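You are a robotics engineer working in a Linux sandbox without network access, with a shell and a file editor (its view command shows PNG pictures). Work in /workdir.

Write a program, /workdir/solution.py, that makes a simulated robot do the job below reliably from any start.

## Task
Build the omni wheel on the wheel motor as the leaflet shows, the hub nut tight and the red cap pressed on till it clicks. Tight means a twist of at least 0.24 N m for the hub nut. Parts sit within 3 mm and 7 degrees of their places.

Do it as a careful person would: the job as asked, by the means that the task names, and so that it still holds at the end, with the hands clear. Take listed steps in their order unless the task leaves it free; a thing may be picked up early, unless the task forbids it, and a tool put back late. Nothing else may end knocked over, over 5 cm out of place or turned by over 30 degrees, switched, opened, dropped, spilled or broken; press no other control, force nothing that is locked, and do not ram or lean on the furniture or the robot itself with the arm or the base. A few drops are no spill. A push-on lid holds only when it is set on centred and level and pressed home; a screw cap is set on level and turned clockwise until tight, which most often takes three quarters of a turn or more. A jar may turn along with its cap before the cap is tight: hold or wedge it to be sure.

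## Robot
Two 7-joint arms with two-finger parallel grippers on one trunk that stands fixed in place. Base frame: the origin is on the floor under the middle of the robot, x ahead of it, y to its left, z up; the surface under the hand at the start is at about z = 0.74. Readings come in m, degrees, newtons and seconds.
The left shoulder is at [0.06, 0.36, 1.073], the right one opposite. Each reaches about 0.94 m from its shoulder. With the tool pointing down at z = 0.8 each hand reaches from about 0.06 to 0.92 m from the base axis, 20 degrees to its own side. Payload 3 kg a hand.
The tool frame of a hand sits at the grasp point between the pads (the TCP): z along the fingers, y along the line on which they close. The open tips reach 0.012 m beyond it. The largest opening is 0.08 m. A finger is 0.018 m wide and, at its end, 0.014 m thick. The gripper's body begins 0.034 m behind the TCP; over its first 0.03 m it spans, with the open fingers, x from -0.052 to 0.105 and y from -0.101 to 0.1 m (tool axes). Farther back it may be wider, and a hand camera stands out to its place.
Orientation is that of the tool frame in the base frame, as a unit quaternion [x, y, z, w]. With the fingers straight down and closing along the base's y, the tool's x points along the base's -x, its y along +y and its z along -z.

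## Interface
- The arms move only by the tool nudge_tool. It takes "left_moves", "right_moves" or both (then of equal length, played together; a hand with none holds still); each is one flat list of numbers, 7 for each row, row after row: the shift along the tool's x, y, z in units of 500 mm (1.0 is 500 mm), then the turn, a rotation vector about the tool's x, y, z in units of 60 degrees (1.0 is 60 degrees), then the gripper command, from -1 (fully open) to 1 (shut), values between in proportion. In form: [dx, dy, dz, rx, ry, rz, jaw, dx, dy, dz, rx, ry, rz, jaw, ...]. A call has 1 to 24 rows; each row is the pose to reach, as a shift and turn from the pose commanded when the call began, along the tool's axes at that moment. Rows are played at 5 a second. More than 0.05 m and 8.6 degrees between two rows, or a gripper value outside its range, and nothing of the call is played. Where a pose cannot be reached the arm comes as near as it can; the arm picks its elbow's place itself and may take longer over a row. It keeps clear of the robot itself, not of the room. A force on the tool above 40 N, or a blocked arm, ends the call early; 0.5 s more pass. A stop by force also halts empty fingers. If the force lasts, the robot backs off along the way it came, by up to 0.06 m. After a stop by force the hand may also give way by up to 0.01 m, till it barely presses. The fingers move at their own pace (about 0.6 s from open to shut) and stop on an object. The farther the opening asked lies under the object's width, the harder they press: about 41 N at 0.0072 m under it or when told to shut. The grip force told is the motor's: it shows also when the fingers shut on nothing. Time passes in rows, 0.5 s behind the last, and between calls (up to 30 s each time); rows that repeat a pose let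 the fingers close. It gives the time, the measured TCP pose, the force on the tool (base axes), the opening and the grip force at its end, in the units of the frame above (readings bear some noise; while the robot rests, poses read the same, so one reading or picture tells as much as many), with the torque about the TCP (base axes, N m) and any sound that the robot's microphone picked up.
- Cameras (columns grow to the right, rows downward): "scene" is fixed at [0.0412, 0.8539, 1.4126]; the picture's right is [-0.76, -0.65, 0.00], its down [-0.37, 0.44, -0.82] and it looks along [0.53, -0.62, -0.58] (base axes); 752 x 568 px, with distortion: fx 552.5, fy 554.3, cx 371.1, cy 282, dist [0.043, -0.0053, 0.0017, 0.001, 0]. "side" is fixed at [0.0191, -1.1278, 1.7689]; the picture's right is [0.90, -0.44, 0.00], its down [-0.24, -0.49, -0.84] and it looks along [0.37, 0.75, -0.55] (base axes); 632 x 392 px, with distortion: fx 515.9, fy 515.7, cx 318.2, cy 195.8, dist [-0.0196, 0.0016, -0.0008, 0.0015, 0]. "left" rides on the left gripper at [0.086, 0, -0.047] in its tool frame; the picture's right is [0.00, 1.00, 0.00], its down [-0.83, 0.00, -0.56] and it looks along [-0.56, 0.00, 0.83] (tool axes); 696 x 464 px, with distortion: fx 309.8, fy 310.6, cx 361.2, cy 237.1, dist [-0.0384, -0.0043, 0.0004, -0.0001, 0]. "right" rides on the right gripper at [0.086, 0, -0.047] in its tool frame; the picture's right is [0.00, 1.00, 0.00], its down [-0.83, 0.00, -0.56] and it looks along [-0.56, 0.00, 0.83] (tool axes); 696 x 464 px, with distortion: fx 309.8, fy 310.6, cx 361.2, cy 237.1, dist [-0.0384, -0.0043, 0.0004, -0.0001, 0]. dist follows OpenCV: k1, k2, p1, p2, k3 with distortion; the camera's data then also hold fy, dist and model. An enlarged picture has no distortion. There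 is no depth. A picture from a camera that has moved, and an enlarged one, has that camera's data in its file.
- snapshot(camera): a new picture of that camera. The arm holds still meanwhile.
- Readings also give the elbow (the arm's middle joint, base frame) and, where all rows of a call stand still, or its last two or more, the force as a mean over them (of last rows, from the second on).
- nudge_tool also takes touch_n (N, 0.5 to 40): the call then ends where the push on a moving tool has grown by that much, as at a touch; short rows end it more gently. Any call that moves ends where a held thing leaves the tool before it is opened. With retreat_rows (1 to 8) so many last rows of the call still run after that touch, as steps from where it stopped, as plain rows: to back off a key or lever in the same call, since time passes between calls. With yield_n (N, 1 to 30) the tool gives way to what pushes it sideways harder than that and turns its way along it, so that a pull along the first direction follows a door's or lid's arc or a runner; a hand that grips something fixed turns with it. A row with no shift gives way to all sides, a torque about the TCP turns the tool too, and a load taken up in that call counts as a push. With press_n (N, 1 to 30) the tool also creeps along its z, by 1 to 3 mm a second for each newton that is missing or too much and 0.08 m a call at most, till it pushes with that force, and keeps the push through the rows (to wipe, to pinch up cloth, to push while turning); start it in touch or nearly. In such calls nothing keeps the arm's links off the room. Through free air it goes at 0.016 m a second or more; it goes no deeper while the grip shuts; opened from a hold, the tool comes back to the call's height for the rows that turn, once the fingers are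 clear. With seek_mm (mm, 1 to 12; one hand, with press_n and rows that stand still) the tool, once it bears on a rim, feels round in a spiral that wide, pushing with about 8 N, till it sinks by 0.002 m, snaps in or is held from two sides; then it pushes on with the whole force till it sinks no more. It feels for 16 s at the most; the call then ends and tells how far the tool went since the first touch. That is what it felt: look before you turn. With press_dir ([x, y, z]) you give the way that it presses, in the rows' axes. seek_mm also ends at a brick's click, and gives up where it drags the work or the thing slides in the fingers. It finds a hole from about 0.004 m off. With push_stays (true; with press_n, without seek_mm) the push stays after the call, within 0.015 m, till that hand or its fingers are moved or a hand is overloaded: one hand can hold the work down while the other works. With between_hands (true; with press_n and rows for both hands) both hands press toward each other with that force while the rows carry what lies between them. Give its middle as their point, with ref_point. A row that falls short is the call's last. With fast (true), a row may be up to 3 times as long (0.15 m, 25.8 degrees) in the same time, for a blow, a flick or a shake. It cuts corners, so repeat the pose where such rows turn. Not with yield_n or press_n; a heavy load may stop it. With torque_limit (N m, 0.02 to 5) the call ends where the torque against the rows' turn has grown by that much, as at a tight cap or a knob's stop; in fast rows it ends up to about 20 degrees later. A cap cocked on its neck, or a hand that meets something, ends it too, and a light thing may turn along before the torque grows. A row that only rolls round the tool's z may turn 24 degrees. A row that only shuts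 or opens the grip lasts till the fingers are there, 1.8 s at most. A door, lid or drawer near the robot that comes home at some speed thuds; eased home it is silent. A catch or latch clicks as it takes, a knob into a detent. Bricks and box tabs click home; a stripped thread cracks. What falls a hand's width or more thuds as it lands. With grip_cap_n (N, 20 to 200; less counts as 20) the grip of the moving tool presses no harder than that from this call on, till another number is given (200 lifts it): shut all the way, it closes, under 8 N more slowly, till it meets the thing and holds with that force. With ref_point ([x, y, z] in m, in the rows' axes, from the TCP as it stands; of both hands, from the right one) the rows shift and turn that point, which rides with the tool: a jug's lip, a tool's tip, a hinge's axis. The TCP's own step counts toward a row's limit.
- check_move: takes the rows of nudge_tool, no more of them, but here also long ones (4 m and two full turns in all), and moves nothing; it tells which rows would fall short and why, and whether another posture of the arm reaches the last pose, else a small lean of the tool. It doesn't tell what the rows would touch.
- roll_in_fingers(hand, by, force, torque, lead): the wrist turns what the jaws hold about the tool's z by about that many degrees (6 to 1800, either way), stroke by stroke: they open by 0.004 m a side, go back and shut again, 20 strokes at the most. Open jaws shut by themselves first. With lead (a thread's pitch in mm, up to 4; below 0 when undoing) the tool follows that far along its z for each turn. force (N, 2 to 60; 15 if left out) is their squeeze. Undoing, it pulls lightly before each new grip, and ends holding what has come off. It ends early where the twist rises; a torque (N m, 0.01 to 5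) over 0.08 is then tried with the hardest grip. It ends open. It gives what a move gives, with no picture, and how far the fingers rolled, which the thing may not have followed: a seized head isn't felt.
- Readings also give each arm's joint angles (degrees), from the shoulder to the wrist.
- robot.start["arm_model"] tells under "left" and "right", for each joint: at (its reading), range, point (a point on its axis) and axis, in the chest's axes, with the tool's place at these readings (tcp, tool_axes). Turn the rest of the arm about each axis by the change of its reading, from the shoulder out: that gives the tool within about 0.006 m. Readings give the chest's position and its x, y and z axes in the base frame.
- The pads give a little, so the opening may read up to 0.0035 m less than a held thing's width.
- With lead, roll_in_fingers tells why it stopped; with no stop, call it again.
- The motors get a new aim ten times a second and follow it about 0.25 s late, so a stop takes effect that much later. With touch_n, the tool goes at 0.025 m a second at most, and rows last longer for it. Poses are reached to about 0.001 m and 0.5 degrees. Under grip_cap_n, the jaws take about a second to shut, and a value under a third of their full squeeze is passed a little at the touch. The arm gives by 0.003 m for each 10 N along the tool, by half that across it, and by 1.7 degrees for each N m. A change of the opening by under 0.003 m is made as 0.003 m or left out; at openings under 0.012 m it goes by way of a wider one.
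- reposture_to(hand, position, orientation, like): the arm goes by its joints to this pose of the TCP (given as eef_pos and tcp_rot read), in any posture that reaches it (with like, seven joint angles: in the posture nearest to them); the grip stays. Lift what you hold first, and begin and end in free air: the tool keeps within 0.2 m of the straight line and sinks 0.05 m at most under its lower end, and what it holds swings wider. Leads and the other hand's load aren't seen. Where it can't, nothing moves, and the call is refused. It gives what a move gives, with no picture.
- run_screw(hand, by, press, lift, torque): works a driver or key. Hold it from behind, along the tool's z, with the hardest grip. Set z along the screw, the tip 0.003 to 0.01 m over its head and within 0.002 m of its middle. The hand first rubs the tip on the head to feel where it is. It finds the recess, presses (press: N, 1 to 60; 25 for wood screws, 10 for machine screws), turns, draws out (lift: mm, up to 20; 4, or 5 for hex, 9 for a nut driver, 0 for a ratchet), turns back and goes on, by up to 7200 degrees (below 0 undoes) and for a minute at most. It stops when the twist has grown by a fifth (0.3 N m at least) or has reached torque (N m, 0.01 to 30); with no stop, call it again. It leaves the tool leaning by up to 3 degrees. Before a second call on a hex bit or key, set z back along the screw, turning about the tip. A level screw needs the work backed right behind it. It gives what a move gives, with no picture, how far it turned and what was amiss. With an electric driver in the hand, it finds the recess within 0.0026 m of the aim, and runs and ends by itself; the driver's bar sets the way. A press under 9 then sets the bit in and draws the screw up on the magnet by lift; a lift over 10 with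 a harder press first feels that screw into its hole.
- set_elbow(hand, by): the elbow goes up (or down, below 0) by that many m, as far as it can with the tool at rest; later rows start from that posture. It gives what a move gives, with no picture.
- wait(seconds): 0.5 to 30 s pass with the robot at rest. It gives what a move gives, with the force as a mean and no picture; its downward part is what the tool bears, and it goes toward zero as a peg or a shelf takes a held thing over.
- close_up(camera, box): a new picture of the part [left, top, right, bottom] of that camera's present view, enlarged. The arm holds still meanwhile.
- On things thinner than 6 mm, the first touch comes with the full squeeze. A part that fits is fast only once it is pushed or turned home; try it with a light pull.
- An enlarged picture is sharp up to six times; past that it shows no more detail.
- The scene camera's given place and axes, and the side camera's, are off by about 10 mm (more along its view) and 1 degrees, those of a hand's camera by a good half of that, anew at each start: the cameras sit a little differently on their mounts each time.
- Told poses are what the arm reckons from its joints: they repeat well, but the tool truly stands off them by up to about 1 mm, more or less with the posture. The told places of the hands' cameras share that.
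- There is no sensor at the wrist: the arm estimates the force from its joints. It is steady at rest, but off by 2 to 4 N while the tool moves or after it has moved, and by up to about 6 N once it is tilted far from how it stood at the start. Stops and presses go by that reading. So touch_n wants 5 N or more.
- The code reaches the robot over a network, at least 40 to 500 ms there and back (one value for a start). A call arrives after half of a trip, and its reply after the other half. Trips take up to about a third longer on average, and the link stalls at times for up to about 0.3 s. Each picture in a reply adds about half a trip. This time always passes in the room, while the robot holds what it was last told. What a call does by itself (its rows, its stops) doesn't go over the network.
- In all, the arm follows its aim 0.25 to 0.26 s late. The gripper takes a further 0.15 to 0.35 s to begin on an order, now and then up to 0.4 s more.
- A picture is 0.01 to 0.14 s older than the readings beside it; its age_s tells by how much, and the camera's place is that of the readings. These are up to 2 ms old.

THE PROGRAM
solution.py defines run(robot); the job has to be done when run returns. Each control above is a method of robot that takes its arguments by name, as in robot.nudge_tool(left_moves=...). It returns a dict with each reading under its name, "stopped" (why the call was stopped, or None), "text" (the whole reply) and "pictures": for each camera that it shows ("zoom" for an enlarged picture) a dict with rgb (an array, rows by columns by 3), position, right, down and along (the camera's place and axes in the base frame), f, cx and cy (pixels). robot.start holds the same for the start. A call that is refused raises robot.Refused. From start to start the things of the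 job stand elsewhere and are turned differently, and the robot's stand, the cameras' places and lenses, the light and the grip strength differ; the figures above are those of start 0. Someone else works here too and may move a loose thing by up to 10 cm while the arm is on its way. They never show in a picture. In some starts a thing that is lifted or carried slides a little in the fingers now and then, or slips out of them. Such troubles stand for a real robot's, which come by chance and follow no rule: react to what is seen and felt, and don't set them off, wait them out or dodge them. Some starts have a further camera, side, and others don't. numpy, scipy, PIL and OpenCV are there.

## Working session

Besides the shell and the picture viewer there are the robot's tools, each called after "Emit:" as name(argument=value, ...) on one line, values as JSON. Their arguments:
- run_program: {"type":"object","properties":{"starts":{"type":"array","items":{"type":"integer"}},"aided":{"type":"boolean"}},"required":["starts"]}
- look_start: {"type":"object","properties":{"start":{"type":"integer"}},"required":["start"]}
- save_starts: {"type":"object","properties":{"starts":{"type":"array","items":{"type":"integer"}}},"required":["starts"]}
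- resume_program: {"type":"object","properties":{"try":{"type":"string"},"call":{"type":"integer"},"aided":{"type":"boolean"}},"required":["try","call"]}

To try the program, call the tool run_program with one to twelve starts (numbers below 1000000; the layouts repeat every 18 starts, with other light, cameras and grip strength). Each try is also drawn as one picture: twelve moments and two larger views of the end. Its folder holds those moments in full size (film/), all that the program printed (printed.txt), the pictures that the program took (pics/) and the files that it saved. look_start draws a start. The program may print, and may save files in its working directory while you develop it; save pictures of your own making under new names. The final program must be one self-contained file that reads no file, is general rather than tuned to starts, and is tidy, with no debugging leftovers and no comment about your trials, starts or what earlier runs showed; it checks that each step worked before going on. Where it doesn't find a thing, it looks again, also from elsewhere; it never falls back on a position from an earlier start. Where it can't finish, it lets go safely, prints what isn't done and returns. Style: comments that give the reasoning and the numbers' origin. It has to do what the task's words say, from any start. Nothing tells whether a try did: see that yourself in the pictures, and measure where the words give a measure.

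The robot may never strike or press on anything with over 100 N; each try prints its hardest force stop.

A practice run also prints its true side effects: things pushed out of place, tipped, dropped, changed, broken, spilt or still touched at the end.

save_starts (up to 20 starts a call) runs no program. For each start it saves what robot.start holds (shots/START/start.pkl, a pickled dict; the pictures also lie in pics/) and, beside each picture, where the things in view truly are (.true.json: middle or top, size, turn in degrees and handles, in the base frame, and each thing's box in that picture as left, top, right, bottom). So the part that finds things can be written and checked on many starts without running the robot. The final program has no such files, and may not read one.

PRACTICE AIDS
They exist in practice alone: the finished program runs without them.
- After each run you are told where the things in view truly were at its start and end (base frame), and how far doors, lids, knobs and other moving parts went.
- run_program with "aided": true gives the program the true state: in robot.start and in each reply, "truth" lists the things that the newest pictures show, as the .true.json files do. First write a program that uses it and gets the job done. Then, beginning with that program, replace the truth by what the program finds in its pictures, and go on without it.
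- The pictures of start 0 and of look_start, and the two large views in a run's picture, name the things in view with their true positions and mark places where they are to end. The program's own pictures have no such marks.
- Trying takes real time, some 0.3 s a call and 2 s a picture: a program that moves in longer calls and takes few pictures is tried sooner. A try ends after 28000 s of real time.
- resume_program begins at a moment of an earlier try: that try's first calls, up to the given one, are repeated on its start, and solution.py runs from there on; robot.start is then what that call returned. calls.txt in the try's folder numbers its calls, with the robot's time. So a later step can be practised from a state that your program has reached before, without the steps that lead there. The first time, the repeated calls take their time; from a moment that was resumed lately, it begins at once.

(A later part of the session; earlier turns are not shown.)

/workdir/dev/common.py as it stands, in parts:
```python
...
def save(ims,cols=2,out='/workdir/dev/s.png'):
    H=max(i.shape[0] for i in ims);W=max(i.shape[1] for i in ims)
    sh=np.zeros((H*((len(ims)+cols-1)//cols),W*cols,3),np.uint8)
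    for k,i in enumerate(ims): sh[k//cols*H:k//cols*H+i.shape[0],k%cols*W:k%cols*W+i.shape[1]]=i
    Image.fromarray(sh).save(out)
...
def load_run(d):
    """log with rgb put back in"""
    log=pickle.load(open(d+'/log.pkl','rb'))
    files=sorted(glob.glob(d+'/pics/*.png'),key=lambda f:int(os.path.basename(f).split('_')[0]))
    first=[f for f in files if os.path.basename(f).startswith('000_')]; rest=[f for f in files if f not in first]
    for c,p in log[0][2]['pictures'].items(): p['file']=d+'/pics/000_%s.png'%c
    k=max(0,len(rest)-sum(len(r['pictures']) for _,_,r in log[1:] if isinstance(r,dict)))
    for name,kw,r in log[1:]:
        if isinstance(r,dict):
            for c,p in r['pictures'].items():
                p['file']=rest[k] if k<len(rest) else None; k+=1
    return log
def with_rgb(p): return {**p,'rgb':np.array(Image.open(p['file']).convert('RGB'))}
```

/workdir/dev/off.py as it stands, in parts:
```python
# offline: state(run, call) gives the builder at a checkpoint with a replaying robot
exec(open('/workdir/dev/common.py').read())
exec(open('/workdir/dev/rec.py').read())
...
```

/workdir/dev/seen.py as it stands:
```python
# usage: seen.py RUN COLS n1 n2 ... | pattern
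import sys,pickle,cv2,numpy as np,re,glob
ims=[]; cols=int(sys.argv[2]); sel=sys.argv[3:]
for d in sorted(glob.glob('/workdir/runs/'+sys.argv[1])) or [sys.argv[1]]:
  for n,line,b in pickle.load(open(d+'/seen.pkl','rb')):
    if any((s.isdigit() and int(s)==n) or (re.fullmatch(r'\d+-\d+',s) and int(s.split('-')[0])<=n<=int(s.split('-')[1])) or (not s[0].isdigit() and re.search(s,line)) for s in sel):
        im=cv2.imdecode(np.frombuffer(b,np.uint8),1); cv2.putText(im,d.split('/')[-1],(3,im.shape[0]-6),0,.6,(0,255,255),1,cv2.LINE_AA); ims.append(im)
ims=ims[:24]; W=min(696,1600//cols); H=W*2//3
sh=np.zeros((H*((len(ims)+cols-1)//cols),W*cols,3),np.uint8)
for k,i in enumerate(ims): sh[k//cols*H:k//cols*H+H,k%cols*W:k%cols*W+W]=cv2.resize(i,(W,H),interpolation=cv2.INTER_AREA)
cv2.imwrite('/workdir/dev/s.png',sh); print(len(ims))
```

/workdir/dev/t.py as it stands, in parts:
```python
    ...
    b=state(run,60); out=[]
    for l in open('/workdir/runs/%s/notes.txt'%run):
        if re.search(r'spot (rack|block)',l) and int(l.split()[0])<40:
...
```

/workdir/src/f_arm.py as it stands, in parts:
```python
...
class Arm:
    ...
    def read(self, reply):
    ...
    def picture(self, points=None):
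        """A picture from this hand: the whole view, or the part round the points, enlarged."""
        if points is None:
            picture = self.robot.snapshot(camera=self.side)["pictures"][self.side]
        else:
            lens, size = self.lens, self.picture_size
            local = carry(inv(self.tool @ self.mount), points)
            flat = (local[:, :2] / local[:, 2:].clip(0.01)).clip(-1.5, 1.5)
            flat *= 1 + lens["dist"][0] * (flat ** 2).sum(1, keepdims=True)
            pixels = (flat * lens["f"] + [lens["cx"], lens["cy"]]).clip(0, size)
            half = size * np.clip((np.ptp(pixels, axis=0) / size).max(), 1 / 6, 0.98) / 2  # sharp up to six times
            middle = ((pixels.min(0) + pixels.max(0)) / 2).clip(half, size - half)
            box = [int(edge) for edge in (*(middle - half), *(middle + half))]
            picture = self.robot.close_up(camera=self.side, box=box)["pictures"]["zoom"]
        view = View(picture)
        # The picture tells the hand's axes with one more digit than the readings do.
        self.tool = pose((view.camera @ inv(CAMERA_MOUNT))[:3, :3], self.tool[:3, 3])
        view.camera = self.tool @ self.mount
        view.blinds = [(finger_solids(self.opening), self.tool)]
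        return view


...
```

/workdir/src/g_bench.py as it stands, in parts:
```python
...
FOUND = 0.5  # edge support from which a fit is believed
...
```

Emit:
run_program(starts=[8,9,10,11,12,13,14,15,16,17])

```text
start 8: the program ran to its end; ended at 659 s after 267 calls; force stops 0; side effects: none; picture: runs/018_start8/film.png
truly, at the start (base frame, m): blue star plate middle [0.441, 0.176, 0.746], turned 35.0 degrees; white star plate middle [0.378, 0.465, 0.751], turned -105.0 degrees; orange star plate middle [0.637, 0.353, 0.747], turned -170.0 degrees; rubber roller middle [0.345, -0.032, 0.759], turned 31.0 degrees; rubber roller middle [0.367, -0.068, 0.759], turned 31.0 degrees; rubber roller middle [0.389, -0.103, 0.759], turned 31.0 degrees; rubber roller middle [0.411, -0.139, 0.759], turned 31.0 degrees; rubber roller middle [0.433, -0.175, 0.759], turned 31.0 degrees; rubber roller middle [0.455, -0.211, 0.759], turned 31.0 degrees; rubber roller middle [0.403, 0.004, 0.759], turned 31.0 degrees; rubber roller middle [0.425, -0.032, 0.759], turned 31.0 degrees; rubber roller middle [0.447, -0.068, 0.759], turned 31.0 degrees; rubber roller middle [0.469, -0.104, 0.759], turned 31.0 degrees; rubber roller middle [0.491, -0.14, 0.759], turned 31.0 degrees; rubber roller middle [0.513, -0.175, 0.759], turned 31.0 degrees; drive dowel middle [0.645, -0.199, 0.772], turned -105.0 degrees
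truly, at the end (base frame, m): blue star plate middle [0.441, 0.176, 0.746], turned 35.0 degrees; white star plate middle [0.378, 0.465, 0.751], turned -105.0 degrees; orange star plate middle [0.637, 0.353, 0.747], turned -170.0 degrees; rubber roller middle [0.345, -0.032, 0.759], turned 31.0 degrees; rubber roller middle [0.367, -0.068, 0.759], turned 31.0 degrees; rubber roller middle [0.389, -0.103, 0.759], turned 31.0 degrees; rubber roller middle [0.411, -0.139, 0.759], turned 31.0 degrees; rubber roller middle [0.433, -0.175, 0.759], turned 31.0 degrees; rubber roller middle [0.455, -0.211, 0.759], turned 31.0 degrees; rubber roller middle [0.403, 0.004, 0.759], turned 31.0 degrees; rubber roller middle [0.425, -0.032, 0.759], turned 31.0 degrees; rubber roller middle [0.447, -0.068, 0.759], turned 31.0 degrees; rubber roller middle [0.469, -0.104, 0.759], turned 31.0 degrees; rubber roller middle [0.491, -0.14, 0.759], turned 31.0 degrees; rubber roller middle [0.513, -0.175, 0.759], turned 31.0 degrees; drive dowel middle [0.645, -0.199, 0.772], turned -113.0 degrees
"solution.py", line 1906, in persist
    raise GiveUp(reason)
<run_path>.GiveUp: no hand can get at the dowel

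start 9: the program ran to its end; ended at 728 s after 312 calls; force stops 0; side effects: none; picture: runs/018_start9/film.png
truly, at the start (base frame, m): blue star plate middle [0.51, 0.289, 0.746], turned -165.0 degrees; white star plate middle [0.475, 0.508, 0.751], turned 86.0 degrees; orange star plate middle [0.721, 0.405, 0.747], turned -76.0 degrees; rubber roller middle [0.575, -0.013, 0.759], turned -16.0 degrees; rubber roller middle [0.563, -0.054, 0.759], turned -16.0 degrees; rubber roller middle [0.552, -0.094, 0.759], turned -16.0 degrees; rubber roller middle [0.54, -0.134, 0.759], turned -16.0 degrees; rubber roller middle [0.528, -0.175, 0.759], turned -16.0 degrees; rubber roller middle [0.517, -0.215, 0.759], turned -16.0 degrees; rubber roller middle [0.64, -0.032, 0.759], turned -16.0 degrees; rubber roller middle [0.628, -0.073, 0.759], turned -16.0 degrees; rubber roller middle [0.617, -0.113, 0.759], turned -16.0 degrees; rubber roller middle [0.605, -0.153, 0.759], turned -16.0 degrees; rubber roller middle [0.594, -0.194, 0.759], turned -16.0 degrees; rubber roller middle [0.582, -0.234, 0.759], turned -16.0 degrees; drive dowel middle [0.75, -0.123, 0.772], turned -96.0 degrees
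truly, at the end (base frame, m): blue star plate middle [0.649, 0.165, 0.815], turned -87.0 degrees; white star plate middle [0.475, 0.508, 0.751], turned 86.0 degrees; orange star plate middle [0.721, 0.405, 0.747], turned -76.0 degrees; rubber roller middle [0.575, -0.013, 0.759], turned -16.0 degrees; rubber roller middle [0.563, -0.054, 0.759], turned -16.0 degrees; rubber roller middle [0.552, -0.094, 0.759], turned -16.0 degrees; rubber roller middle [0.54, -0.134, 0.759], turned -16.0 degrees; rubber roller middle [0.528, -0.175, 0.759], turned -16.0 degrees; rubber roller middle [0.517, -0.215, 0.759], turned -16.0 degrees; rubber roller middle [0.64, -0.032, 0.759], turned -16.0 degrees; rubber roller middle [0.628, -0.073, 0.759], turned -16.0 degrees; rubber roller middle [0.617, -0.113, 0.759], turned -16.0 degrees; rubber roller middle [0.605, -0.153, 0.759], turned -16.0 degrees; rubber roller middle [0.594, -0.194, 0.759], turned -16.0 degrees; rubber roller middle [0.582, -0.234, 0.759], turned -16.0 degrees; drive dowel middle [0.665, 0.121, 0.81], turned -15.0 degrees
for
    raise GiveUp(f"a {kind} is nowhere to be seen")
<run_path>.GiveUp: a blue plate is nowhere to be seen

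start 10: the program ran to its end; ended at 1390 s after 770 calls; force stops 0; side effects: none; picture: runs/018_start10/film.png
truly, at the start (base frame, m): blue star plate middle [0.67, 0.223, 0.746], turned 3.0 degrees; white star plate middle [0.572, 0.428, 0.751], turned -61.0 degrees; orange star plate middle [0.851, 0.233, 0.747], turned 177.0 degrees; rubber roller middle [0.633, -0.107, 0.759], turned -20.0 degrees; rubber roller middle [0.619, -0.146, 0.759], turned -20.0 degrees; rubber roller middle [0.604, -0.186, 0.759], turned -20.0 degrees; rubber roller middle [0.589, -0.225, 0.759], turned -20.0 degrees; rubber roller middle [0.575, -0.264, 0.759], turned -20.0 degrees; rubber roller middle [0.56, -0.304, 0.759], turned -20.0 degrees; rubber roller middle [0.697, -0.131, 0.759], turned -20.0 degrees; rubber roller middle [0.682, -0.17, 0.759], turned -20.0 degrees; rubber roller middle [0.668, -0.209, 0.759], turned -20.0 degrees; rubber roller middle [0.653, -0.249, 0.759], turned -20.0 degrees; rubber roller middle [0.639, -0.288, 0.759], turned -20.0 degrees; rubber roller middle [0.624, -0.327, 0.759], turned -20.0 degrees; drive dowel middle [0.814, -0.133, 0.772], turned -103.0 degrees
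truly, at the end (base frame, m): blue star plate middle [0.715, 0.04, 0.798], turned -91.0 degrees; white star plate middle [0.715, 0.04, 0.815], turned -92.0 degrees; orange star plate middle [0.851, 0.233, 0.747], turned 177.0 degrees; rubber roller middle [0.683, -0.013, 0.801], turned -32.0 degrees; rubber roller middle [0.748, 0.093, 0.801], turned -31.0 degrees; rubber roller middle [0.777, 0.038, 0.801], turned -91.0 degrees; rubber roller middle [0.714, -0.022, 0.823], turned -2.0 degrees; rubber roller middle [0.685, 0.095, 0.801], turned -151.0 degrees; rubber roller middle [0.653, 0.041, 0.801], turned -91.0 degrees; rubber roller middle [0.745, -0.015, 0.801], turned 28.0 degrees; rubber roller middle [0.717, 0.102, 0.823], turned -1.0 degrees; rubber roller middle [0.668, -0.209, 0.759], turned -20.0 degrees; rubber roller middle [0.662, 0.073, 0.823], turned 58.0 degrees; rubber roller middle [0.768, 0.007, 0.823], turned 58.0 degrees; rubber roller middle [0.661, 0.01, 0.823], turned -62.0 degrees; drive dowel middle [0.715, 0.021, 0.81], turned -79.0 degrees
solution.py", line 1906, in persist
    raise GiveUp(reason)
<run_path>.GiveUp: the roller isn't where it was

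start 11: the program ran to its end; ended at 721 s after 299 calls; force stops 0; side effects: none; picture: runs/018_start11/film.png
truly, at the start (base frame, m): blue star plate middle [0.566, 0.305, 0.746], turned -96.0 degrees; white star plate middle [0.372, 0.4, 0.751], turned 22.0 degrees; orange star plate middle [0.822, 0.378, 0.747], turned 113.0 degrees; rubber roller middle [0.511, -0.015, 0.759], turned -12.0 degrees; rubber roller middle [0.502, -0.056, 0.759], turned -12.0 degrees; rubber roller middle [0.493, -0.097, 0.759], turned -12.0 degrees; rubber roller middle [0.484, -0.138, 0.759], turned -12.0 degrees; rubber roller middle [0.475, -0.179, 0.759], turned -12.0 degrees; rubber roller middle [0.467, -0.221, 0.759], turned -12.0 degrees; rubber roller middle [0.577, -0.03, 0.759], turned -12.0 degrees; rubber roller middle [0.569, -0.071, 0.759], turned -12.0 degrees; rubber roller middle [0.56, -0.112, 0.759], turned -12.0 degrees; rubber roller middle [0.551, -0.153, 0.759], turned -12.0 degrees; rubber roller middle [0.542, -0.194, 0.759], turned -12.0 degrees; rubber roller middle [0.533, -0.235, 0.759], turned -12.0 degrees; drive dowel middle [0.738, -0.069, 0.772], turned -78.0 degrees
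truly, at the end (base frame, m): blue star plate middle [0.671, 0.168, 0.812], turned -125.0 degrees; white star plate middle [0.372, 0.4, 0.751], turned 22.0 degrees; orange star plate middle [0.823, 0.378, 0.747], turned 113.0 degrees; rubber roller middle [0.511, -0.015, 0.759], turned -12.0 degrees; rubber roller middle [0.502, -0.056, 0.759], turned -12.0 degrees; rubber roller middle [0.493, -0.097, 0.759], turned -12.0 degrees; rubber roller middle [0.484, -0.138, 0.759], turned -12.0 degrees; rubber roller middle [0.475, -0.179, 0.759], turned -12.0 degrees; rubber roller middle [0.467, -0.221, 0.759], turned -12.0 degrees; rubber roller middle [0.577, -0.03, 0.759], turned -12.0 degrees; rubber roller middle [0.569, -0.071, 0.759], turned -12.0 degrees; rubber roller middle [0.56, -0.112, 0.759], turned -12.0 degrees; rubber roller middle [0.551, -0.153, 0.759], turned -12.0 degrees; rubber roller middle [0.542, -0.194, 0.759], turned -12.0 degrees; rubber roller middle [0.533, -0.235, 0.759], turned -12.0 degrees; drive dowel middle [0.615, 0.071, 0.81], turned -34.0 degrees
for
    raise GiveUp(f"a {kind} is nowhere to be seen")
<run_path>.GiveUp: a blue plate is nowhere to be seen

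start 12: the program ran to its end; ended at 400 s after 162 calls; force stops 0; side effects: none; picture: runs/018_start12/film.png
truly, at the start (base frame, m): blue star plate middle [0.438, 0.185, 0.746], turned 170.0 degrees; white star plate middle [0.573, 0.44, 0.751], turned 178.0 degrees; orange star plate middle [0.63, 0.238, 0.747], turned -104.0 degrees; rubber roller middle [0.485, -0.1, 0.759], turned -9.0 degrees; rubber roller middle [0.479, -0.142, 0.759], turned -9.0 degrees; rubber roller middle [0.472, -0.183, 0.759], turned -9.0 degrees; rubber roller middle [0.466, -0.225, 0.759], turned -9.0 degrees; rubber roller middle [0.459, -0.266, 0.759], turned -9.0 degrees; rubber roller middle [0.453, -0.308, 0.759], turned -9.0 degrees; rubber roller middle [0.552, -0.111, 0.759], turned -9.0 degrees; rubber roller middle [0.546, -0.152, 0.759], turned -9.0 degrees; rubber roller middle [0.539, -0.194, 0.759], turned -9.0 degrees; rubber roller middle [0.533, -0.235, 0.759], turned -9.0 degrees; rubber roller middle [0.526, -0.277, 0.759], turned -9.0 degrees; rubber roller middle [0.52, -0.318, 0.759], turned -9.0 degrees; drive dowel middle [0.83, -0.176, 0.772], turned -97.0 degrees
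truly, at the end (base frame, m): blue star plate middle [0.438, 0.185, 0.746], turned 170.0 degrees; white star plate middle [0.573, 0.44, 0.751], turned 178.0 degrees; orange star plate middle [0.63, 0.238, 0.747], turned -104.0 degrees; rubber roller middle [0.485, -0.1, 0.759], turned -9.0 degrees; rubber roller middle [0.479, -0.142, 0.759], turned -9.0 degrees; rubber roller middle [0.472, -0.183, 0.759], turned -9.0 degrees; rubber roller middle [0.466, -0.225, 0.759], turned -9.0 degrees; rubber roller middle [0.459, -0.266, 0.759], turned -9.0 degrees; rubber roller middle [0.453, -0.308, 0.759], turned -9.0 degrees; rubber roller middle [0.552, -0.111, 0.759], turned -9.0 degrees; rubber roller middle [0.546, -0.152, 0.759], turned -9.0 degrees; rubber roller middle [0.539, -0.194, 0.759], turned -9.0 degrees; rubber roller middle [0.533, -0.235, 0.759], turned -9.0 degrees; rubber roller middle [0.526, -0.277, 0.759], turned -9.0 degrees; rubber roller middle [0.52, -0.318, 0.759], turned -9.0 degrees; drive dowel middle [0.83, -0.176, 0.772], turned -98.0 degrees
"solution.py", line 1906, in persist
    raise GiveUp(reason)
<run_path>.GiveUp: no hand can get at the dowel

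start 13: the program ran to its end; ended at 1047 s after 599 calls; force stops 0; side effects: none; picture: runs/018_start13/film.png
truly, at the start (base frame, m): blue star plate middle [0.426, 0.197, 0.746], turned 47.0 degrees; white star plate middle [0.423, 0.498, 0.751], turned -75.0 degrees; orange star plate middle [0.675, 0.395, 0.747], turned -117.0 degrees; rubber roller middle [0.433, -0.038, 0.759], turned -13.0 degrees; rubber roller middle [0.423, -0.079, 0.759], turned -13.0 degrees; rubber roller middle [0.413, -0.12, 0.759], turned -13.0 degrees; rubber roller middle [0.403, -0.161, 0.759], turned -13.0 degrees; rubber roller middle [0.394, -0.202, 0.759], turned -13.0 degrees; rubber roller middle [0.384, -0.242, 0.759], turned -13.0 degrees; rubber roller middle [0.499, -0.054, 0.759], turned -13.0 degrees; rubber roller middle [0.489, -0.095, 0.759], turned -13.0 degrees; rubber roller middle [0.479, -0.136, 0.759], turned -13.0 degrees; rubber roller middle [0.47, -0.177, 0.759], turned -13.0 degrees; rubber roller middle [0.46, -0.217, 0.759], turned -13.0 degrees; rubber roller middle [0.45, -0.258, 0.759], turned -13.0 degrees; drive dowel middle [0.669, -0.159, 0.772], turned -78.0 degrees
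truly, at the end (base frame, m): blue star plate middle [0.565, 0.09, 0.798], turned 90.0 degrees; white star plate middle [0.565, 0.09, 0.815], turned -90.0 degrees; orange star plate middle [0.565, 0.09, 0.833], turned -89.0 degrees; rubber roller middle [0.596, 0.036, 0.801], turned 30.0 degrees; rubber roller middle [0.503, 0.09, 0.801], turned -90.0 degrees; rubber roller middle [0.534, 0.143, 0.801], turned -150.0 degrees; rubber roller middle [0.512, 0.121, 0.823], turned 60.0 degrees; rubber roller middle [0.512, 0.059, 0.823], turned -60.0 degrees; rubber roller middle [0.619, 0.059, 0.823], turned 60.0 degrees; rubber roller middle [0.534, 0.036, 0.801], turned -31.0 degrees; rubber roller middle [0.564, 0.152, 0.823], turned 0.0 degrees; rubber roller middle [0.619, 0.121, 0.823], turned -60.0 degrees; rubber roller middle [0.627, 0.09, 0.801], turned 90.0 degrees; rubber roller middle [0.596, 0.143, 0.801], turned 150.0 degrees; rubber roller middle [0.565, 0.029, 0.823], turned 0.0 degrees; drive dowel middle [0.565, 0.071, 0.81], turned -31.0 degrees
e "solution.py", line 1906, in persist
    raise GiveUp(reason)
<run_path>.GiveUp: no hand can get at the cap

start 14: the program ran to its end; ended at 298 s after 144 calls; force stops 0; side effects: none; picture: runs/018_start14/film.png
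truly, at the start (base frame, m): blue star plate middle [0.481, 0.317, 0.746], turned -112.0 degrees; white star plate middle [0.785, 0.345, 0.751], turned 73.0 degrees; orange star plate middle [0.748, 0.528, 0.747], turned 89.0 degrees; rubber roller middle [0.493, 0.122, 0.759], turned 2.0 degrees; rubber roller middle [0.494, 0.08, 0.759], turned 2.0 degrees; rubber roller middle [0.495, 0.038, 0.759], turned 2.0 degrees; rubber roller middle [0.496, -0.004, 0.759], turned 2.0 degrees; rubber roller middle [0.498, -0.046, 0.759], turned 2.0 degrees; rubber roller middle [0.499, -0.088, 0.759], turned 2.0 degrees; rubber roller middle [0.56, 0.124, 0.759], turned 2.0 degrees; rubber roller middle [0.562, 0.082, 0.759], turned 2.0 degrees; rubber roller middle [0.563, 0.04, 0.759], turned 2.0 degrees; rubber roller middle [0.564, -0.002, 0.759], turned 2.0 degrees; rubber roller middle [0.566, -0.044, 0.759], turned 2.0 degrees; rubber roller middle [0.567, -0.086, 0.759], turned 2.0 degrees; drive dowel middle [0.811, -0.088, 0.772], turned -128.0 degrees
truly, at the end (base frame, m): blue star plate middle [0.481, 0.317, 0.746], turned -112.0 degrees; white star plate middle [0.785, 0.345, 0.751], turned 73.0 degrees; orange star plate middle [0.748, 0.528, 0.747], turned 89.0 degrees; rubber roller middle [0.493, 0.122, 0.759], turned 2.0 degrees; rubber roller middle [0.494, 0.08, 0.759], turned 2.0 degrees; rubber roller middle [0.495, 0.038, 0.759], turned 2.0 degrees; rubber roller middle [0.496, -0.004, 0.759], turned 2.0 degrees; rubber roller middle [0.498, -0.046, 0.759], turned 2.0 degrees; rubber roller middle [0.499, -0.088, 0.759], turned 2.0 degrees; rubber roller middle [0.56, 0.124, 0.759], turned 2.0 degrees; rubber roller middle [0.562, 0.082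, 0.759], turned 2.0 degrees; rubber roller middle [0.563, 0.04, 0.759], turned 2.0 degrees; rubber roller middle [0.564, -0.002, 0.759], turned 2.0 degrees; rubber roller middle [0.566, -0.044, 0.759], turned 2.0 degrees; rubber roller middle [0.567, -0.086, 0.759], turned 2.0 degrees; drive dowel middle [0.811, -0.088, 0.772], turned -128.0 degrees
"solution.py", line 1906, in persist
    raise GiveUp(reason)
<run_path>.GiveUp: no hand can get at the dowel

start 15: the program ran to its end; ended at 1278 s after 754 calls; force stops 0; side effects: none; picture: runs/018_start15/film.png
truly, at the start (base frame, m): blue star plate middle [0.495, 0.245, 0.746], turned 115.0 degrees; white star plate middle [0.495, 0.531, 0.751], turned -14.0 degrees; orange star plate middle [0.682, 0.418, 0.747], turned -7.0 degrees; rubber roller middle [0.579, -0.081, 0.759], turned -12.0 degrees; rubber roller middle [0.57, -0.122, 0.759], turned -12.0 degrees; rubber roller middle [0.562, -0.163, 0.759], turned -12.0 degrees; rubber roller middle [0.554, -0.204, 0.759], turned -12.0 degrees; rubber roller middle [0.545, -0.245, 0.759], turned -12.0 degrees; rubber roller middle [0.537, -0.286, 0.759], turned -12.0 degrees; rubber roller middle [0.646, -0.094, 0.759], turned -12.0 degrees; rubber roller middle [0.637, -0.135, 0.759], turned -12.0 degrees; rubber roller middle [0.629, -0.177, 0.759], turned -12.0 degrees; rubber roller middle [0.62, -0.218, 0.759], turned -12.0 degrees; rubber roller middle [0.612, -0.259, 0.759], turned -12.0 degrees; rubber roller middle [0.603, -0.3, 0.759], turned -12.0 degrees; drive dowel middle [0.733, -0.219, 0.772], turned -83.0 degrees
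truly, at the end (base frame, m): blue star plate middle [0.615, 0.09, 0.798], turned 90.0 degrees; white star plate middle [0.615, 0.09, 0.815], turned -90.0 degrees; orange star plate middle [0.615, 0.089, 0.833], turned -90.0 degrees; rubber roller middle [0.585, 0.143, 0.801], turned 30.0 degrees; rubber roller middle [0.616, 0.152, 0.823], turned 0.0 degrees; rubber roller middle [0.553, 0.09, 0.801], turned -91.0 degrees; rubber roller middle [0.677, 0.09, 0.801], turned 90.0 degrees; rubber roller middle [0.584, 0.036, 0.801], turned -30.0 degrees; rubber roller middle [0.646, 0.036, 0.801], turned 30.0 degrees; rubber roller middle [0.646, 0.143, 0.801], turned -30.0 degrees; rubber roller middle [0.562, 0.12, 0.823], turned 60.0 degrees; rubber roller middle [0.669, 0.058, 0.823], turned -120.0 degrees; rubber roller middle [0.669, 0.121, 0.823], turned 120.0 degrees; rubber roller middle [0.561, 0.059, 0.823], turned -60.0 degrees; rubber roller middle [0.614, 0.028, 0.823], turned 0.0 degrees; drive dowel middle [0.615, 0.071, 0.81], turned -93.0 degrees

start 16: the program ran to its end; ended at 207 s after 107 calls; force stops 0; side effects: none; picture: runs/018_start16/film.png
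truly, at the start (base frame, m): blue star plate middle [0.468, 0.152, 0.746], turned -85.0 degrees; white star plate middle [0.414, 0.436, 0.751], turned 164.0 degrees; orange star plate middle [0.772, 0.307, 0.747], turned -21.0 degrees; rubber roller middle [0.452, -0.162, 0.759], turned 32.0 degrees; rubber roller middle [0.475, -0.198, 0.759], turned 32.0 degrees; rubber roller middle [0.497, -0.233, 0.759], turned 32.0 degrees; rubber roller middle [0.519, -0.269, 0.759], turned 32.0 degrees; rubber roller middle [0.541, -0.305, 0.759], turned 32.0 degrees; rubber roller middle [0.563, -0.34, 0.759], turned 32.0 degrees; rubber roller middle [0.51, -0.126, 0.759], turned 32.0 degrees; rubber roller middle [0.532, -0.162, 0.759], turned 32.0 degrees; rubber roller middle [0.554, -0.197, 0.759], turned 32.0 degrees; rubber roller middle [0.577, -0.233, 0.759], turned 32.0 degrees; rubber roller middle [0.599, -0.269, 0.759], turned 32.0 degrees; rubber roller middle [0.621, -0.304, 0.759], turned 32.0 degrees; drive dowel middle [0.741, -0.282, 0.772], turned -103.0 degrees
truly, at the end (base frame, m): blue star plate middle [0.468, 0.152, 0.746], turned -85.0 degrees; white star plate middle [0.414, 0.436, 0.751], turned 164.0 degrees; orange star plate middle [0.772, 0.307, 0.747], turned -21.0 degrees; rubber roller middle [0.452, -0.162, 0.759], turned 32.0 degrees; rubber roller middle [0.475, -0.198, 0.759], turned 32.0 degrees; rubber roller middle [0.497, -0.233, 0.759], turned 32.0 degrees; rubber roller middle [0.519, -0.269, 0.759], turned 32.0 degrees; rubber roller middle [0.541, -0.305, 0.759], turned 32.0 degrees; rubber roller middle [0.563, -0.34, 0.759], turned 32.0 degrees; rubber roller middle [0.51, -0.126, 0.759], turned 32.0 degrees;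 rubber roller middle [0.532, -0.162, 0.759], turned 32.0 degrees; rubber roller middle [0.554, -0.197, 0.759], turned 32.0 degrees; rubber roller middle [0.577, -0.233, 0.759], turned 32.0 degrees; rubber roller middle [0.599, -0.269, 0.759], turned 32.0 degrees; rubber roller middle [0.621, -0.304, 0.759], turned 32.0 degrees; drive dowel middle [0.741, -0.282, 0.772], turned -103.0 degrees
"solution.py", line 1906, in persist
    raise GiveUp(reason)
<run_path>.GiveUp: no hand can get at the dowel

start 17: the program ran to its end; ended at 172 s after 85 calls; force stops 0; side effects: none; picture: runs/018_start17/film.png
truly, at the start (base frame, m): blue star plate middle [0.352, 0.238, 0.746], turned -33.0 degrees; white star plate middle [0.391, 0.55, 0.751], turned 142.0 degrees; orange star plate middle [0.666, 0.448, 0.747], turned -6.0 degrees; rubber roller middle [0.529, 0.088, 0.759], turned -5.0 degrees; rubber roller middle [0.525, 0.046, 0.759], turned -5.0 degrees; rubber roller middle [0.521, 0.005, 0.759], turned -5.0 degrees; rubber roller middle [0.518, -0.037, 0.759], turned -5.0 degrees; rubber roller middle [0.514, -0.079, 0.759], turned -5.0 degrees; rubber roller middle [0.51, -0.121, 0.759], turned -5.0 degrees; rubber roller middle [0.597, 0.082, 0.759], turned -5.0 degrees; rubber roller middle [0.593, 0.04, 0.759], turned -5.0 degrees; rubber roller middle [0.589, -0.001, 0.759], turned -5.0 degrees; rubber roller middle [0.585, -0.043, 0.759], turned -5.0 degrees; rubber roller middle [0.582, -0.085, 0.759], turned -5.0 degrees; rubber roller middle [0.578, -0.127, 0.759], turned -5.0 degrees; drive dowel middle [0.736, 0.009, 0.772], turned -119.0 degrees
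truly, at the end (base frame, m): blue star plate middle [0.352, 0.238, 0.746], turned -33.0 degrees; white star plate middle [0.391, 0.55, 0.751], turned 142.0 degrees; orange star plate middle [0.666, 0.448, 0.747], turned -6.0 degrees; rubber roller middle [0.529, 0.088, 0.759], turned -5.0 degrees; rubber roller middle [0.525, 0.046, 0.759], turned -5.0 degrees; rubber roller middle [0.521, 0.005, 0.759], turned -5.0 degrees; rubber roller middle [0.518, -0.037, 0.759], turned -5.0 degrees; rubber roller middle [0.514, -0.079, 0.759], turned -5.0 degrees; rubber roller middle [0.51, -0.121, 0.759], turned -5.0 degrees; rubber roller middle [0.597, 0.082, 0.759], turned -5.0 degrees; rubber roller middle [0.593, 0.04, 0.759], turned -5.0 degrees; rubber roller middle [0.589, -0.001, 0.759], turned -5.0 degrees; rubber roller middle [0.585, -0.043, 0.759], turned -5.0 degrees; rubber roller middle [0.582, -0.085, 0.759], turned -5.0 degrees; rubber roller middle [0.578, -0.127, 0.759], turned -5.0 degrees; drive dowel middle [0.736, 0.009, 0.772], turned -119.0 degrees
"solution.py", line 1906, in persist
    raise GiveUp(reason)
<run_path>.GiveUp: no hand can get at the dowel
```

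```bash
cd /workdir; cat > dev/tr.sh <<'E'
cd /workdir; for d in runs/$1; do echo "== $d"; grep -E "${2:-TROUBLE|FOUND|NOPLAN|RETRY|set down|straighten|real|DONE|Error|GiveUp:|DROP}" $d/notes.txt | grep -v "its way: the held thing left" | sed 's/the commanded pose is now the measured one//; s/arm stopped on its way: stopped//; s/  */ /g; s/\(set down [a-z ]*\)\[[^]]*\]/\1/' | sed 's/{.*//' | awk '{k=$0; sub(/^[0-9]+ [0-9]+s/,"",k); if (k!=a && k!=b) {$2=""; print}; b=a; a=k}' | cut -c1-${3:-110}; done
E
sh dev/tr.sh '018*'
```

```text
== runs/018_start10
41  TROUBLE the nut isn't where it was
80  FOUND nut [830.1 53.1 740.7] y25.7 t0.8 None
97  set down nut [490. -60. 739.7] y-60.0 t0.0
100  straighten left [-146. 63. 130. 145. -43. 88. 28.]
159  DROP blue plate 1 17 [669.3 222.1 835.2] y-176.8 t0.1
169  FOUND blue plate [669.4 220.2 739.1] y3.2 t0.1 None
181  DROP blue plate 1 17 [669.1 220.6 834.5] y-176.8 t0.1
191  FOUND blue plate [667.6 221.9 741.8] y2.8 t0.4 None
294  DROP roller 27 29 [682.4 93.5 850.2] y15.1 t90.1
325  FOUND roller [684.9 93.2 803.4] y31.2 t89.3 None
462  NOPLAN roller
478  set down roller [510. 60. 750.7] y0.0 t90.0
482  straighten right [ 49. -80. -53. 142. -54. 103. 39.]
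495  DROP roller 14 17 [718.7 101.6 861.1] y26.6 t90.2
633  FOUND roller [ 652.8 -247.9 757.5] y-18.4 t91.7 None
633  NOPLAN roller
651  set down roller [390. 60. 750.7] y45.0 t90.0
705  TROUBLE the roller isn't where it was
<run_path>.GiveUp:  roller isn't where it was
770  real 1981 cpu 436
== runs/018_start11
90  DROP blue plate 10 11 [615.3 90. 899.5] y-90.0 t0.1
271  straighten left [-145. 63. 129. 145. -44. 88. 28.]
<run_path>.GiveUp:  blue plate is nowhere to be seen
299  real 1363 cpu 390
== runs/018_start12
44  DROP dowel 1 18 [ 823. -219.3 865.4] y127.4 t0.1
131  FOUND dowel [ 509.6 -112.9 753.5] y-99.0 t97.5 None
131  NOPLAN dowel
134  TROUBLE no hand can get at the dowel
<run_path>.GiveUp:  hand can get at the dowel
162  real 940 cpu 255
== runs/018_start13
360  DROP roller 2 16 [ 393.6 -202. 870.2] y15.8 t89.5
374  FOUND roller [ 393.2 -202.2 760.4] y44.4 t90.1 rack
447  TROUBLE the spacer isn't where it was
458  FOUND spacer [ 750.1 -194.8 739.9] y21.8 t0.3 None
528  straighten left [-146. 62. 130. 145. -43. 87. 27.]
541  DROP cap 8 9 [565.5 90.6 900. ] y134.8 t0.1
567  FOUND cap [564.3 130.2 822.9] y-130.4 t164.3 None
567  NOPLAN cap
571  TROUBLE no hand can get at the cap
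<run_path>.GiveUp:  hand can get at the cap
599  real 1562 cpu 169
== runs/018_start14
44  DROP dowel 1 19 [ 784.1 -123. 867.8] y157.6 t0.4
93  FOUND dowel [ 802.7 -145. 758.6] y135.1 t55.9 None
105  DROP dowel 10 21 [734.2 12.5 928. ] y80.8 t31.8
120  FOUND dowel [608.3 107.3 743.6] y118.6 t89.6 None
120  NOPLAN dowel
123  TROUBLE no hand can get at the dowel
<run_path>.GiveUp:  hand can get at the dowel
144  real 684 cpu 150
== runs/018_start15
180  DROP roller 0 16 [ 545.6 -245.5 820.1] y-149.3 t90.1
194  FOUND roller [ 545.8 -245.3 767.3] y-11.8 t103.9 None
364  DROP roller 6 18 [ 590. -121.8 869.9] y166.3 t90.2
377  FOUND roller [ 578.6 -120.8 756.1] y71.1 t89.5 None
377  NOPLAN roller
393  set down roller [410. 40. 750.9] y135.0 t90.0
420  straighten right [ 51. -82. -54. 142. -55. 105. 40.]
433  DROP roller 16 21 [713.5 148.7 869.8] y33.9 t90.0
444  FOUND roller [685.2 187.6 750.8] y-58.5 t90.1 None
444  NOPLAN roller
461  set down roller [390. -60. 750.9] y90.0 t90.0
475  DROP roller 15 29 [676.8 -7.1 870.9] y42.0 t90.0
487  FOUND roller [683.8 -16.5 754.7] y-62.8 t90.3 None
487  NOPLAN roller
506  set down roller [410. 40. 750.9] y0.0 t90.0
566  DROP orange plate 15 16 [615.7 89.7 900.2] y90.0 t0.2
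580  FOUND orange plate [605.8 139.4 833.2] y98.8 t5.6 None
636  TROUBLE the left in row 7 (left hand): the held thing left the tool;
645  FOUND nut [763.9 253.8 740.3] y-148.4 t0.6 None
657  DROP nut 3 11 [763.4 253.6 890.4] y-58.5 t0.5
667  FOUND nut [763.2 253.6 740.2] y129.4 t1.4 None
679  DROP nut 5 11 [738.3 225.7 891. ] y-54.6 t1.2
689  FOUND nut [728.2 215.2 742.4] y-80.1 t0.2 None
742  DROP cap 9 10 [614.8 89.1 899.8] y-75.1 t0.1
752  FOUND cap [614.8 89.1 867.8] y89.9 t0.1 motor
753  straighten left [-148. 62. 130. 145. -42. 86. 26.]
754  DONE
754  real 1803 cpu 250
== runs/018_start16
47  DROP dowel 9 20 [ 678.8 -151.1 931.6] y44.7 t0.2
76  FOUND dowel [842.5 -10.2 750.2] y-89.7 t93.4 None
76  NOPLAN dowel
79  TROUBLE no hand can get at the dowel
<run_path>.GiveUp:  hand can get at the dowel
107  real 552 cpu 123
== runs/018_start17
43  DROP dowel 3 16 [713.9 -29.8 931.8] y-134.3 t0.2
54  FOUND dowel [633.6 -48.8 746.9] y110.9 t89.9 None
54  NOPLAN dowel
57  TROUBLE no hand can get at the dowel
<run_path>.GiveUp:  hand can get at the dowel
85  real 393 cpu 85
== runs/018_start8
47  set down nut [510. 300. 737.6] y0.0 t0.0
65  set down cap [670. 220. 737.6] y0.0 t0.0
102  DROP dowel 0 15 [ 645.8 -200.8 833.4] y-30.0 t0.0
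236  FOUND dowel [ 782.2 -262.9 750.1] y0.7 t89.9 None
236  NOPLAN dowel
239  TROUBLE no hand can get at the dowel
<run_path>.GiveUp:  hand can get at the dowel
267  real 1403 cpu 461
== runs/018_start9
91  DROP blue plate 10 15 [600.1 206.8 899.9] y-119.7 t0.2
101  FOUND blue plate [602.4 206. 766.1] y63.8 t21.8 None
113  DROP blue plate 5 10 [622. 185.4 890.5] y-107.4 t14.6
<run_path>.GiveUp:  blue plate is nowhere to be seen
312  real 1360 cpu 379
```

```bash
cd /workdir; cat > dev/snap.py <<'E'
# snap.py run:call ... first whole view after that call
exec(open('/workdir/dev/common.py').read())
ims=[]
for a in sys.argv[2:]:
    run,n0=a.split(':'); log=load_run(glob.glob('/workdir/runs/'+run)[0])
    for n,(name,kw,r) in enumerate(log):
        if n>=int(n0) and name=='snapshot':
            im=np.ascontiguousarray((255*(with_rgb(list(r['pictures'].values())[0])['rgb']/255.)**.7).astype(np.uint8)); cv2.putText(im,'%s:%d'%(run,n),(3,16),0,.6,(255,255,0),1); ims.append(im); break
c=int(sys.argv[1]); W=min(696,1600//c)
save([cv2.resize(i,(W,W*2//3),interpolation=cv2.INTER_AREA) for i in ims],c)
E
python3 dev/snap.py 3 018_start8:102 018_start12:44 018_start16:47 018_start17:43 018_start14:44 018_start14:105 018_start9:113 018_start11:90 018_start13:541; for s in 8:102 12:44 16:47; do grep -A9 "^${s#*:} .*DROP" runs/018_start${s%:*}/notes.txt | grep -v "TROUBLE\|===" | cut -c1-100; done
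```

```text
102 152s DROP dowel 0 15 [ 645.8 -200.8  833.4] y-30.0 t0.0
109 157s   look dowel 0.95 1.00 [ 647.4 -200.6  769.2] y157.0 t0.9
112 161s   second dowel 0.78 [ 644.9 -199.1  773.1] y-157.4 t0.5 False
116 167s   look dowel 0.57 0.20 [733.8 -97.2 813.3] y-157.5 t124.7
117 167s   look dowel 0.43 0.94 [ 734.6 -175.5  792.8] y-162.5 t107.0
118 167s   look dowel 0.72 0.99 [ 734.2 -199.8  844.4] y-124.9 t111.2
121 202s   second dowel 0.23 [ 702.8 -214.4  865.9] y-11.5 t4.6 False
124 208s   second dowel 0.34 [ 728.  -178.3  802.2] y-166.3 t115.1 False
44 66s DROP dowel 1 18 [ 823.  -219.3  865.4] y127.4 t0.1
51 71s   look dowel 0.88 0.92 [ 822.9 -218.3  778.5] y-33.9 t5.8
55 80s   second dowel 0.80 [ 823.9 -219.   772.8] y128.3 t0.2 False
59 87s   look dowel 0.65 0.97 [855.5 -46.8 752.2] y-115.0 t12.7
60 87s   look dowel 0.89 0.97 [850.4 -21.7 703.3] y149.6 t6.5
64 112s   second dowel 0.38 [845.8 -41.3 741. ] y87.6 t89.8 True
68 125s   second dowel 0.33 [853.1 -49.4 746.3] y-1.7 t2.3 False
72 131s   look dowel 0.73 0.96 [863.1 -71.1 814.5] y-140.2 t125.2
47 70s DROP dowel 9 20 [ 678.8 -151.1  931.6] y44.7 t0.2
54 76s   look dowel 0.42 0.85 [852.5  12.6 733.8] y-123.8 t128.5
55 76s   look dowel 0.50 0.90 [844.9  31.1 741.9] y-113.4 t125.4
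56 76s   look dowel 0.56 0.93 [679.8 -79.1 689.7] y-92.6 t129.5
57 76s   look dowel 0.45 0.93 [853.5 -21.3 734.9] y127.0 t50.2
60 114s   second dowel 0.35 [675.3 -84.  721.8] y-93.8 t134.0 False
63 121s   second dowel 0.42 [826.9  18.8 771. ] y-85.5 t90.0 False
67 126s   look dowel 0.38 0.87 [799.9  11.7 782.1] y-151.8 t54.7
```

View /workdir/dev/s.png

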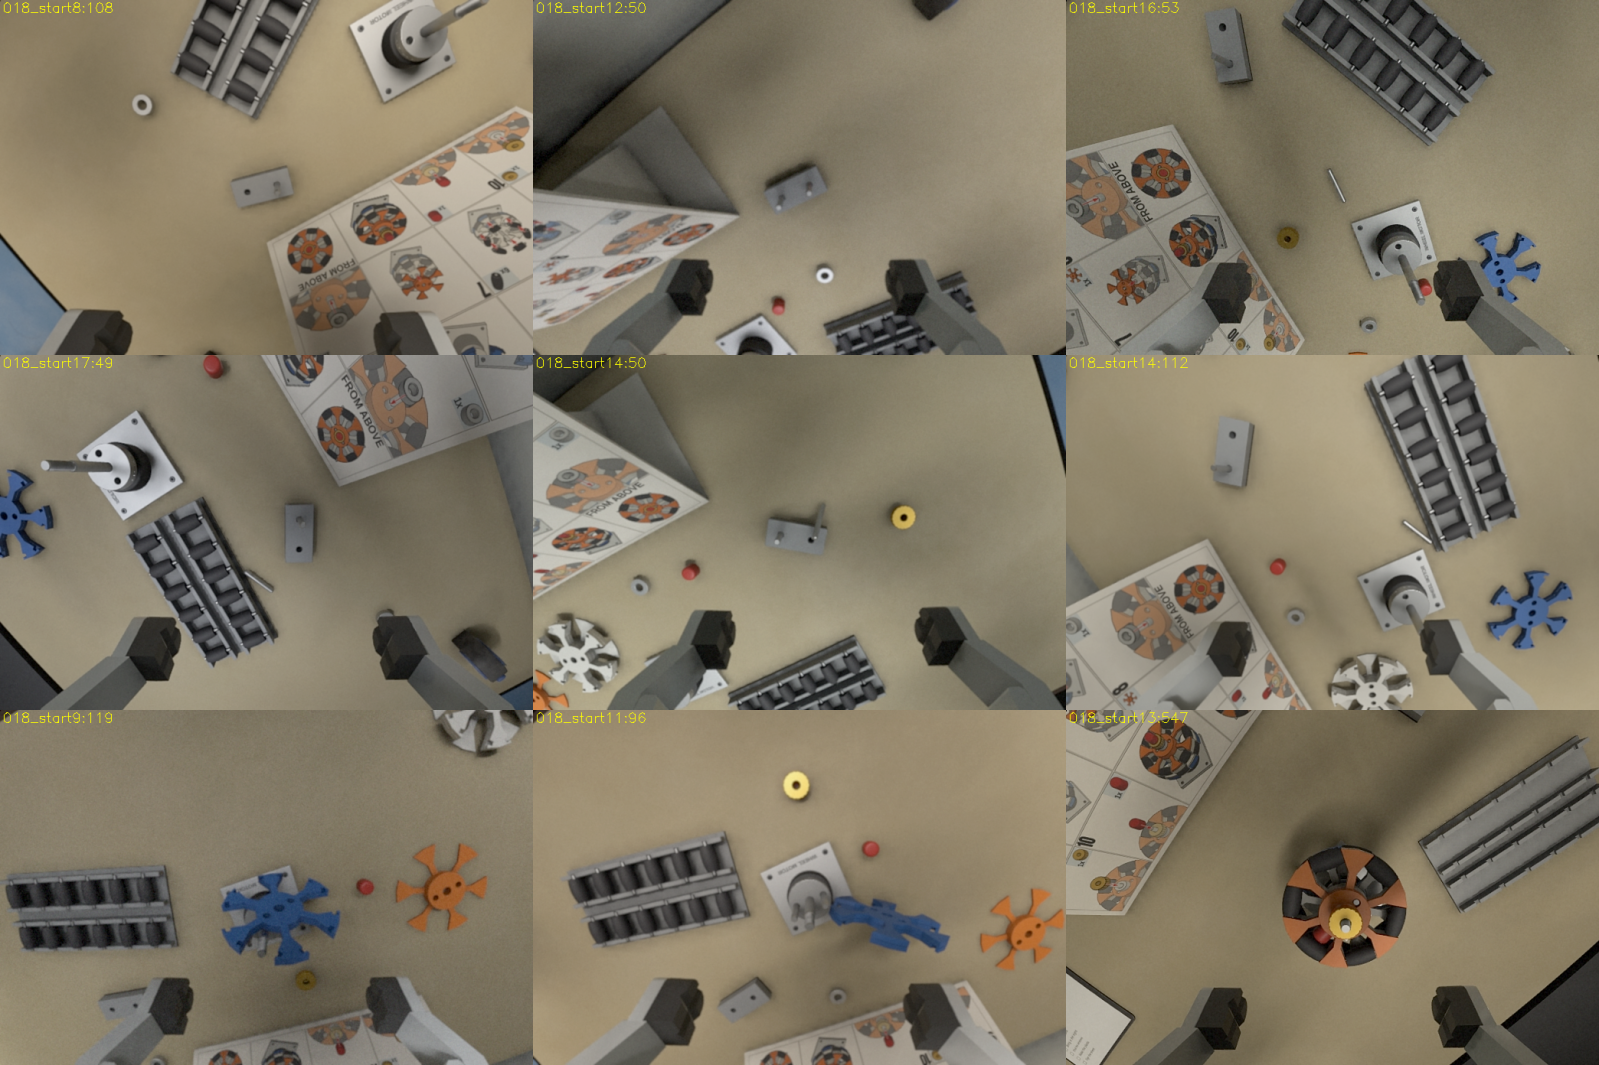

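```bash
cd /workdir; grep -A34 "^705 " runs/018_start10/notes.txt | cut -c1-100 | awk '/holds/{printf "%s ",$5; next}{print}' | head -24; grep -A4 "^495 .*DROP\|^294 .*DROP" runs/018_start10/notes.txt | grep "look\|second" | cut -c1-100; grep -A12 "^41 " runs/018_start10/notes.txt | cut -c1-100 | head -9; grep -h -B1 -A2 "pressed" runs/018_start1[035]/notes.txt | grep -v "TEXT\|cap" | cut -c1-90; python3 dev/seen.py 018_start10 3 705-716
```

```text
705 1314s   holder 0.60 [ 628.1 -218.   741.6] y159.6 t0.3
705 1314s   confirm 0.24 [ 653.1 -249.6  760.8] y162.4 t89.7 moved [0.3 0.  0.1]
705 1314s TROUBLE the roller isn't where it was
705 1314s === checkpoint
713 1322s spot rack merit 0.96 support 0.87 [ 629.4 -217.4  740.5] y159.6 t0.4
0.37 0.22 0.37 0.20 0.48 0.20 0.41 0.18 0.43 0.23 0.46 0.26 714 1322s plan roller right cost 3.25 of 11 70/0 -92/0
718 1329s   holder 0.48 [ 627.7 -218.7  740.6] y159.6 t0.4
718 1329s TROUBLE the roller isn't where it was
718 1329s === checkpoint
726 1337s spot rack merit 0.95 support 0.76 [ 629.2 -216.7  740.8] y159.5 t0.1
0.38 0.13 0.41 0.14 0.57 0.13 0.42 0.12 0.42 0.12 0.41 0.11 727 1337s plan roller right cost 3.21 of 11 70/0 -92/0
731 1344s   holder 0.48 [ 627.8 -219.2  741. ] y159.7 t0.2
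731 1344s TROUBLE the roller isn't where it was
731 1344s === checkpoint
302 544s   look roller 0.81 1.00 [682.9  92.3 801. ] y31.3 t89.7
305 551s   second roller 0.67 [683.6  92.7 798.6] y31.5 t88.7 False
502 861s   look roller 0.60 1.00 [719.2 102.  823.3] y-2.5 t89.1
503 861s   look roller 0.39 0.83 [792.8  43.2 768.9] y68.0 t51.0
41 73s   confirm 0.09 [818.1 100.9 738.7] y-0.0 t0.0 moved [ 8.8 -1.9 -0.2]
41 73s TROUBLE the nut isn't where it was
41 73s === checkpoint
49 80s   look nut 0.69 0.98 [830.3  52.4 734.2] y-143.3 t3.4
50 80s   look nut 0.56 0.38 [973.6 168.9 752.2] y-60.4 t140.3
51 80s   look nut 0.51 0.57 [981.7 128.8 807.2] y-0.1 t69.9
52 80s   look nut 0.18 0.95 [815.2  39.4 709.2] y137.9 t89.6
56 96s   look nut 0.82 1.00 [830.9  53.4 739.5] y-43.7 t0.3
60 108s   look nut 0.81 1.00 [832.3  53.  737.7] y90.0 t0.3
672 1271s   pressed [-3.4 -1.4 -5.1] [ 2.8 -0.8  8.7]
674 1273s   in2 [-1.6 -0.4 -1.4] [-0.8 -1.3  7.3]
678 1278s   seated roller 0.89 [-0.9 -1.1  0.5 -0.   0.   0.7]
3
```

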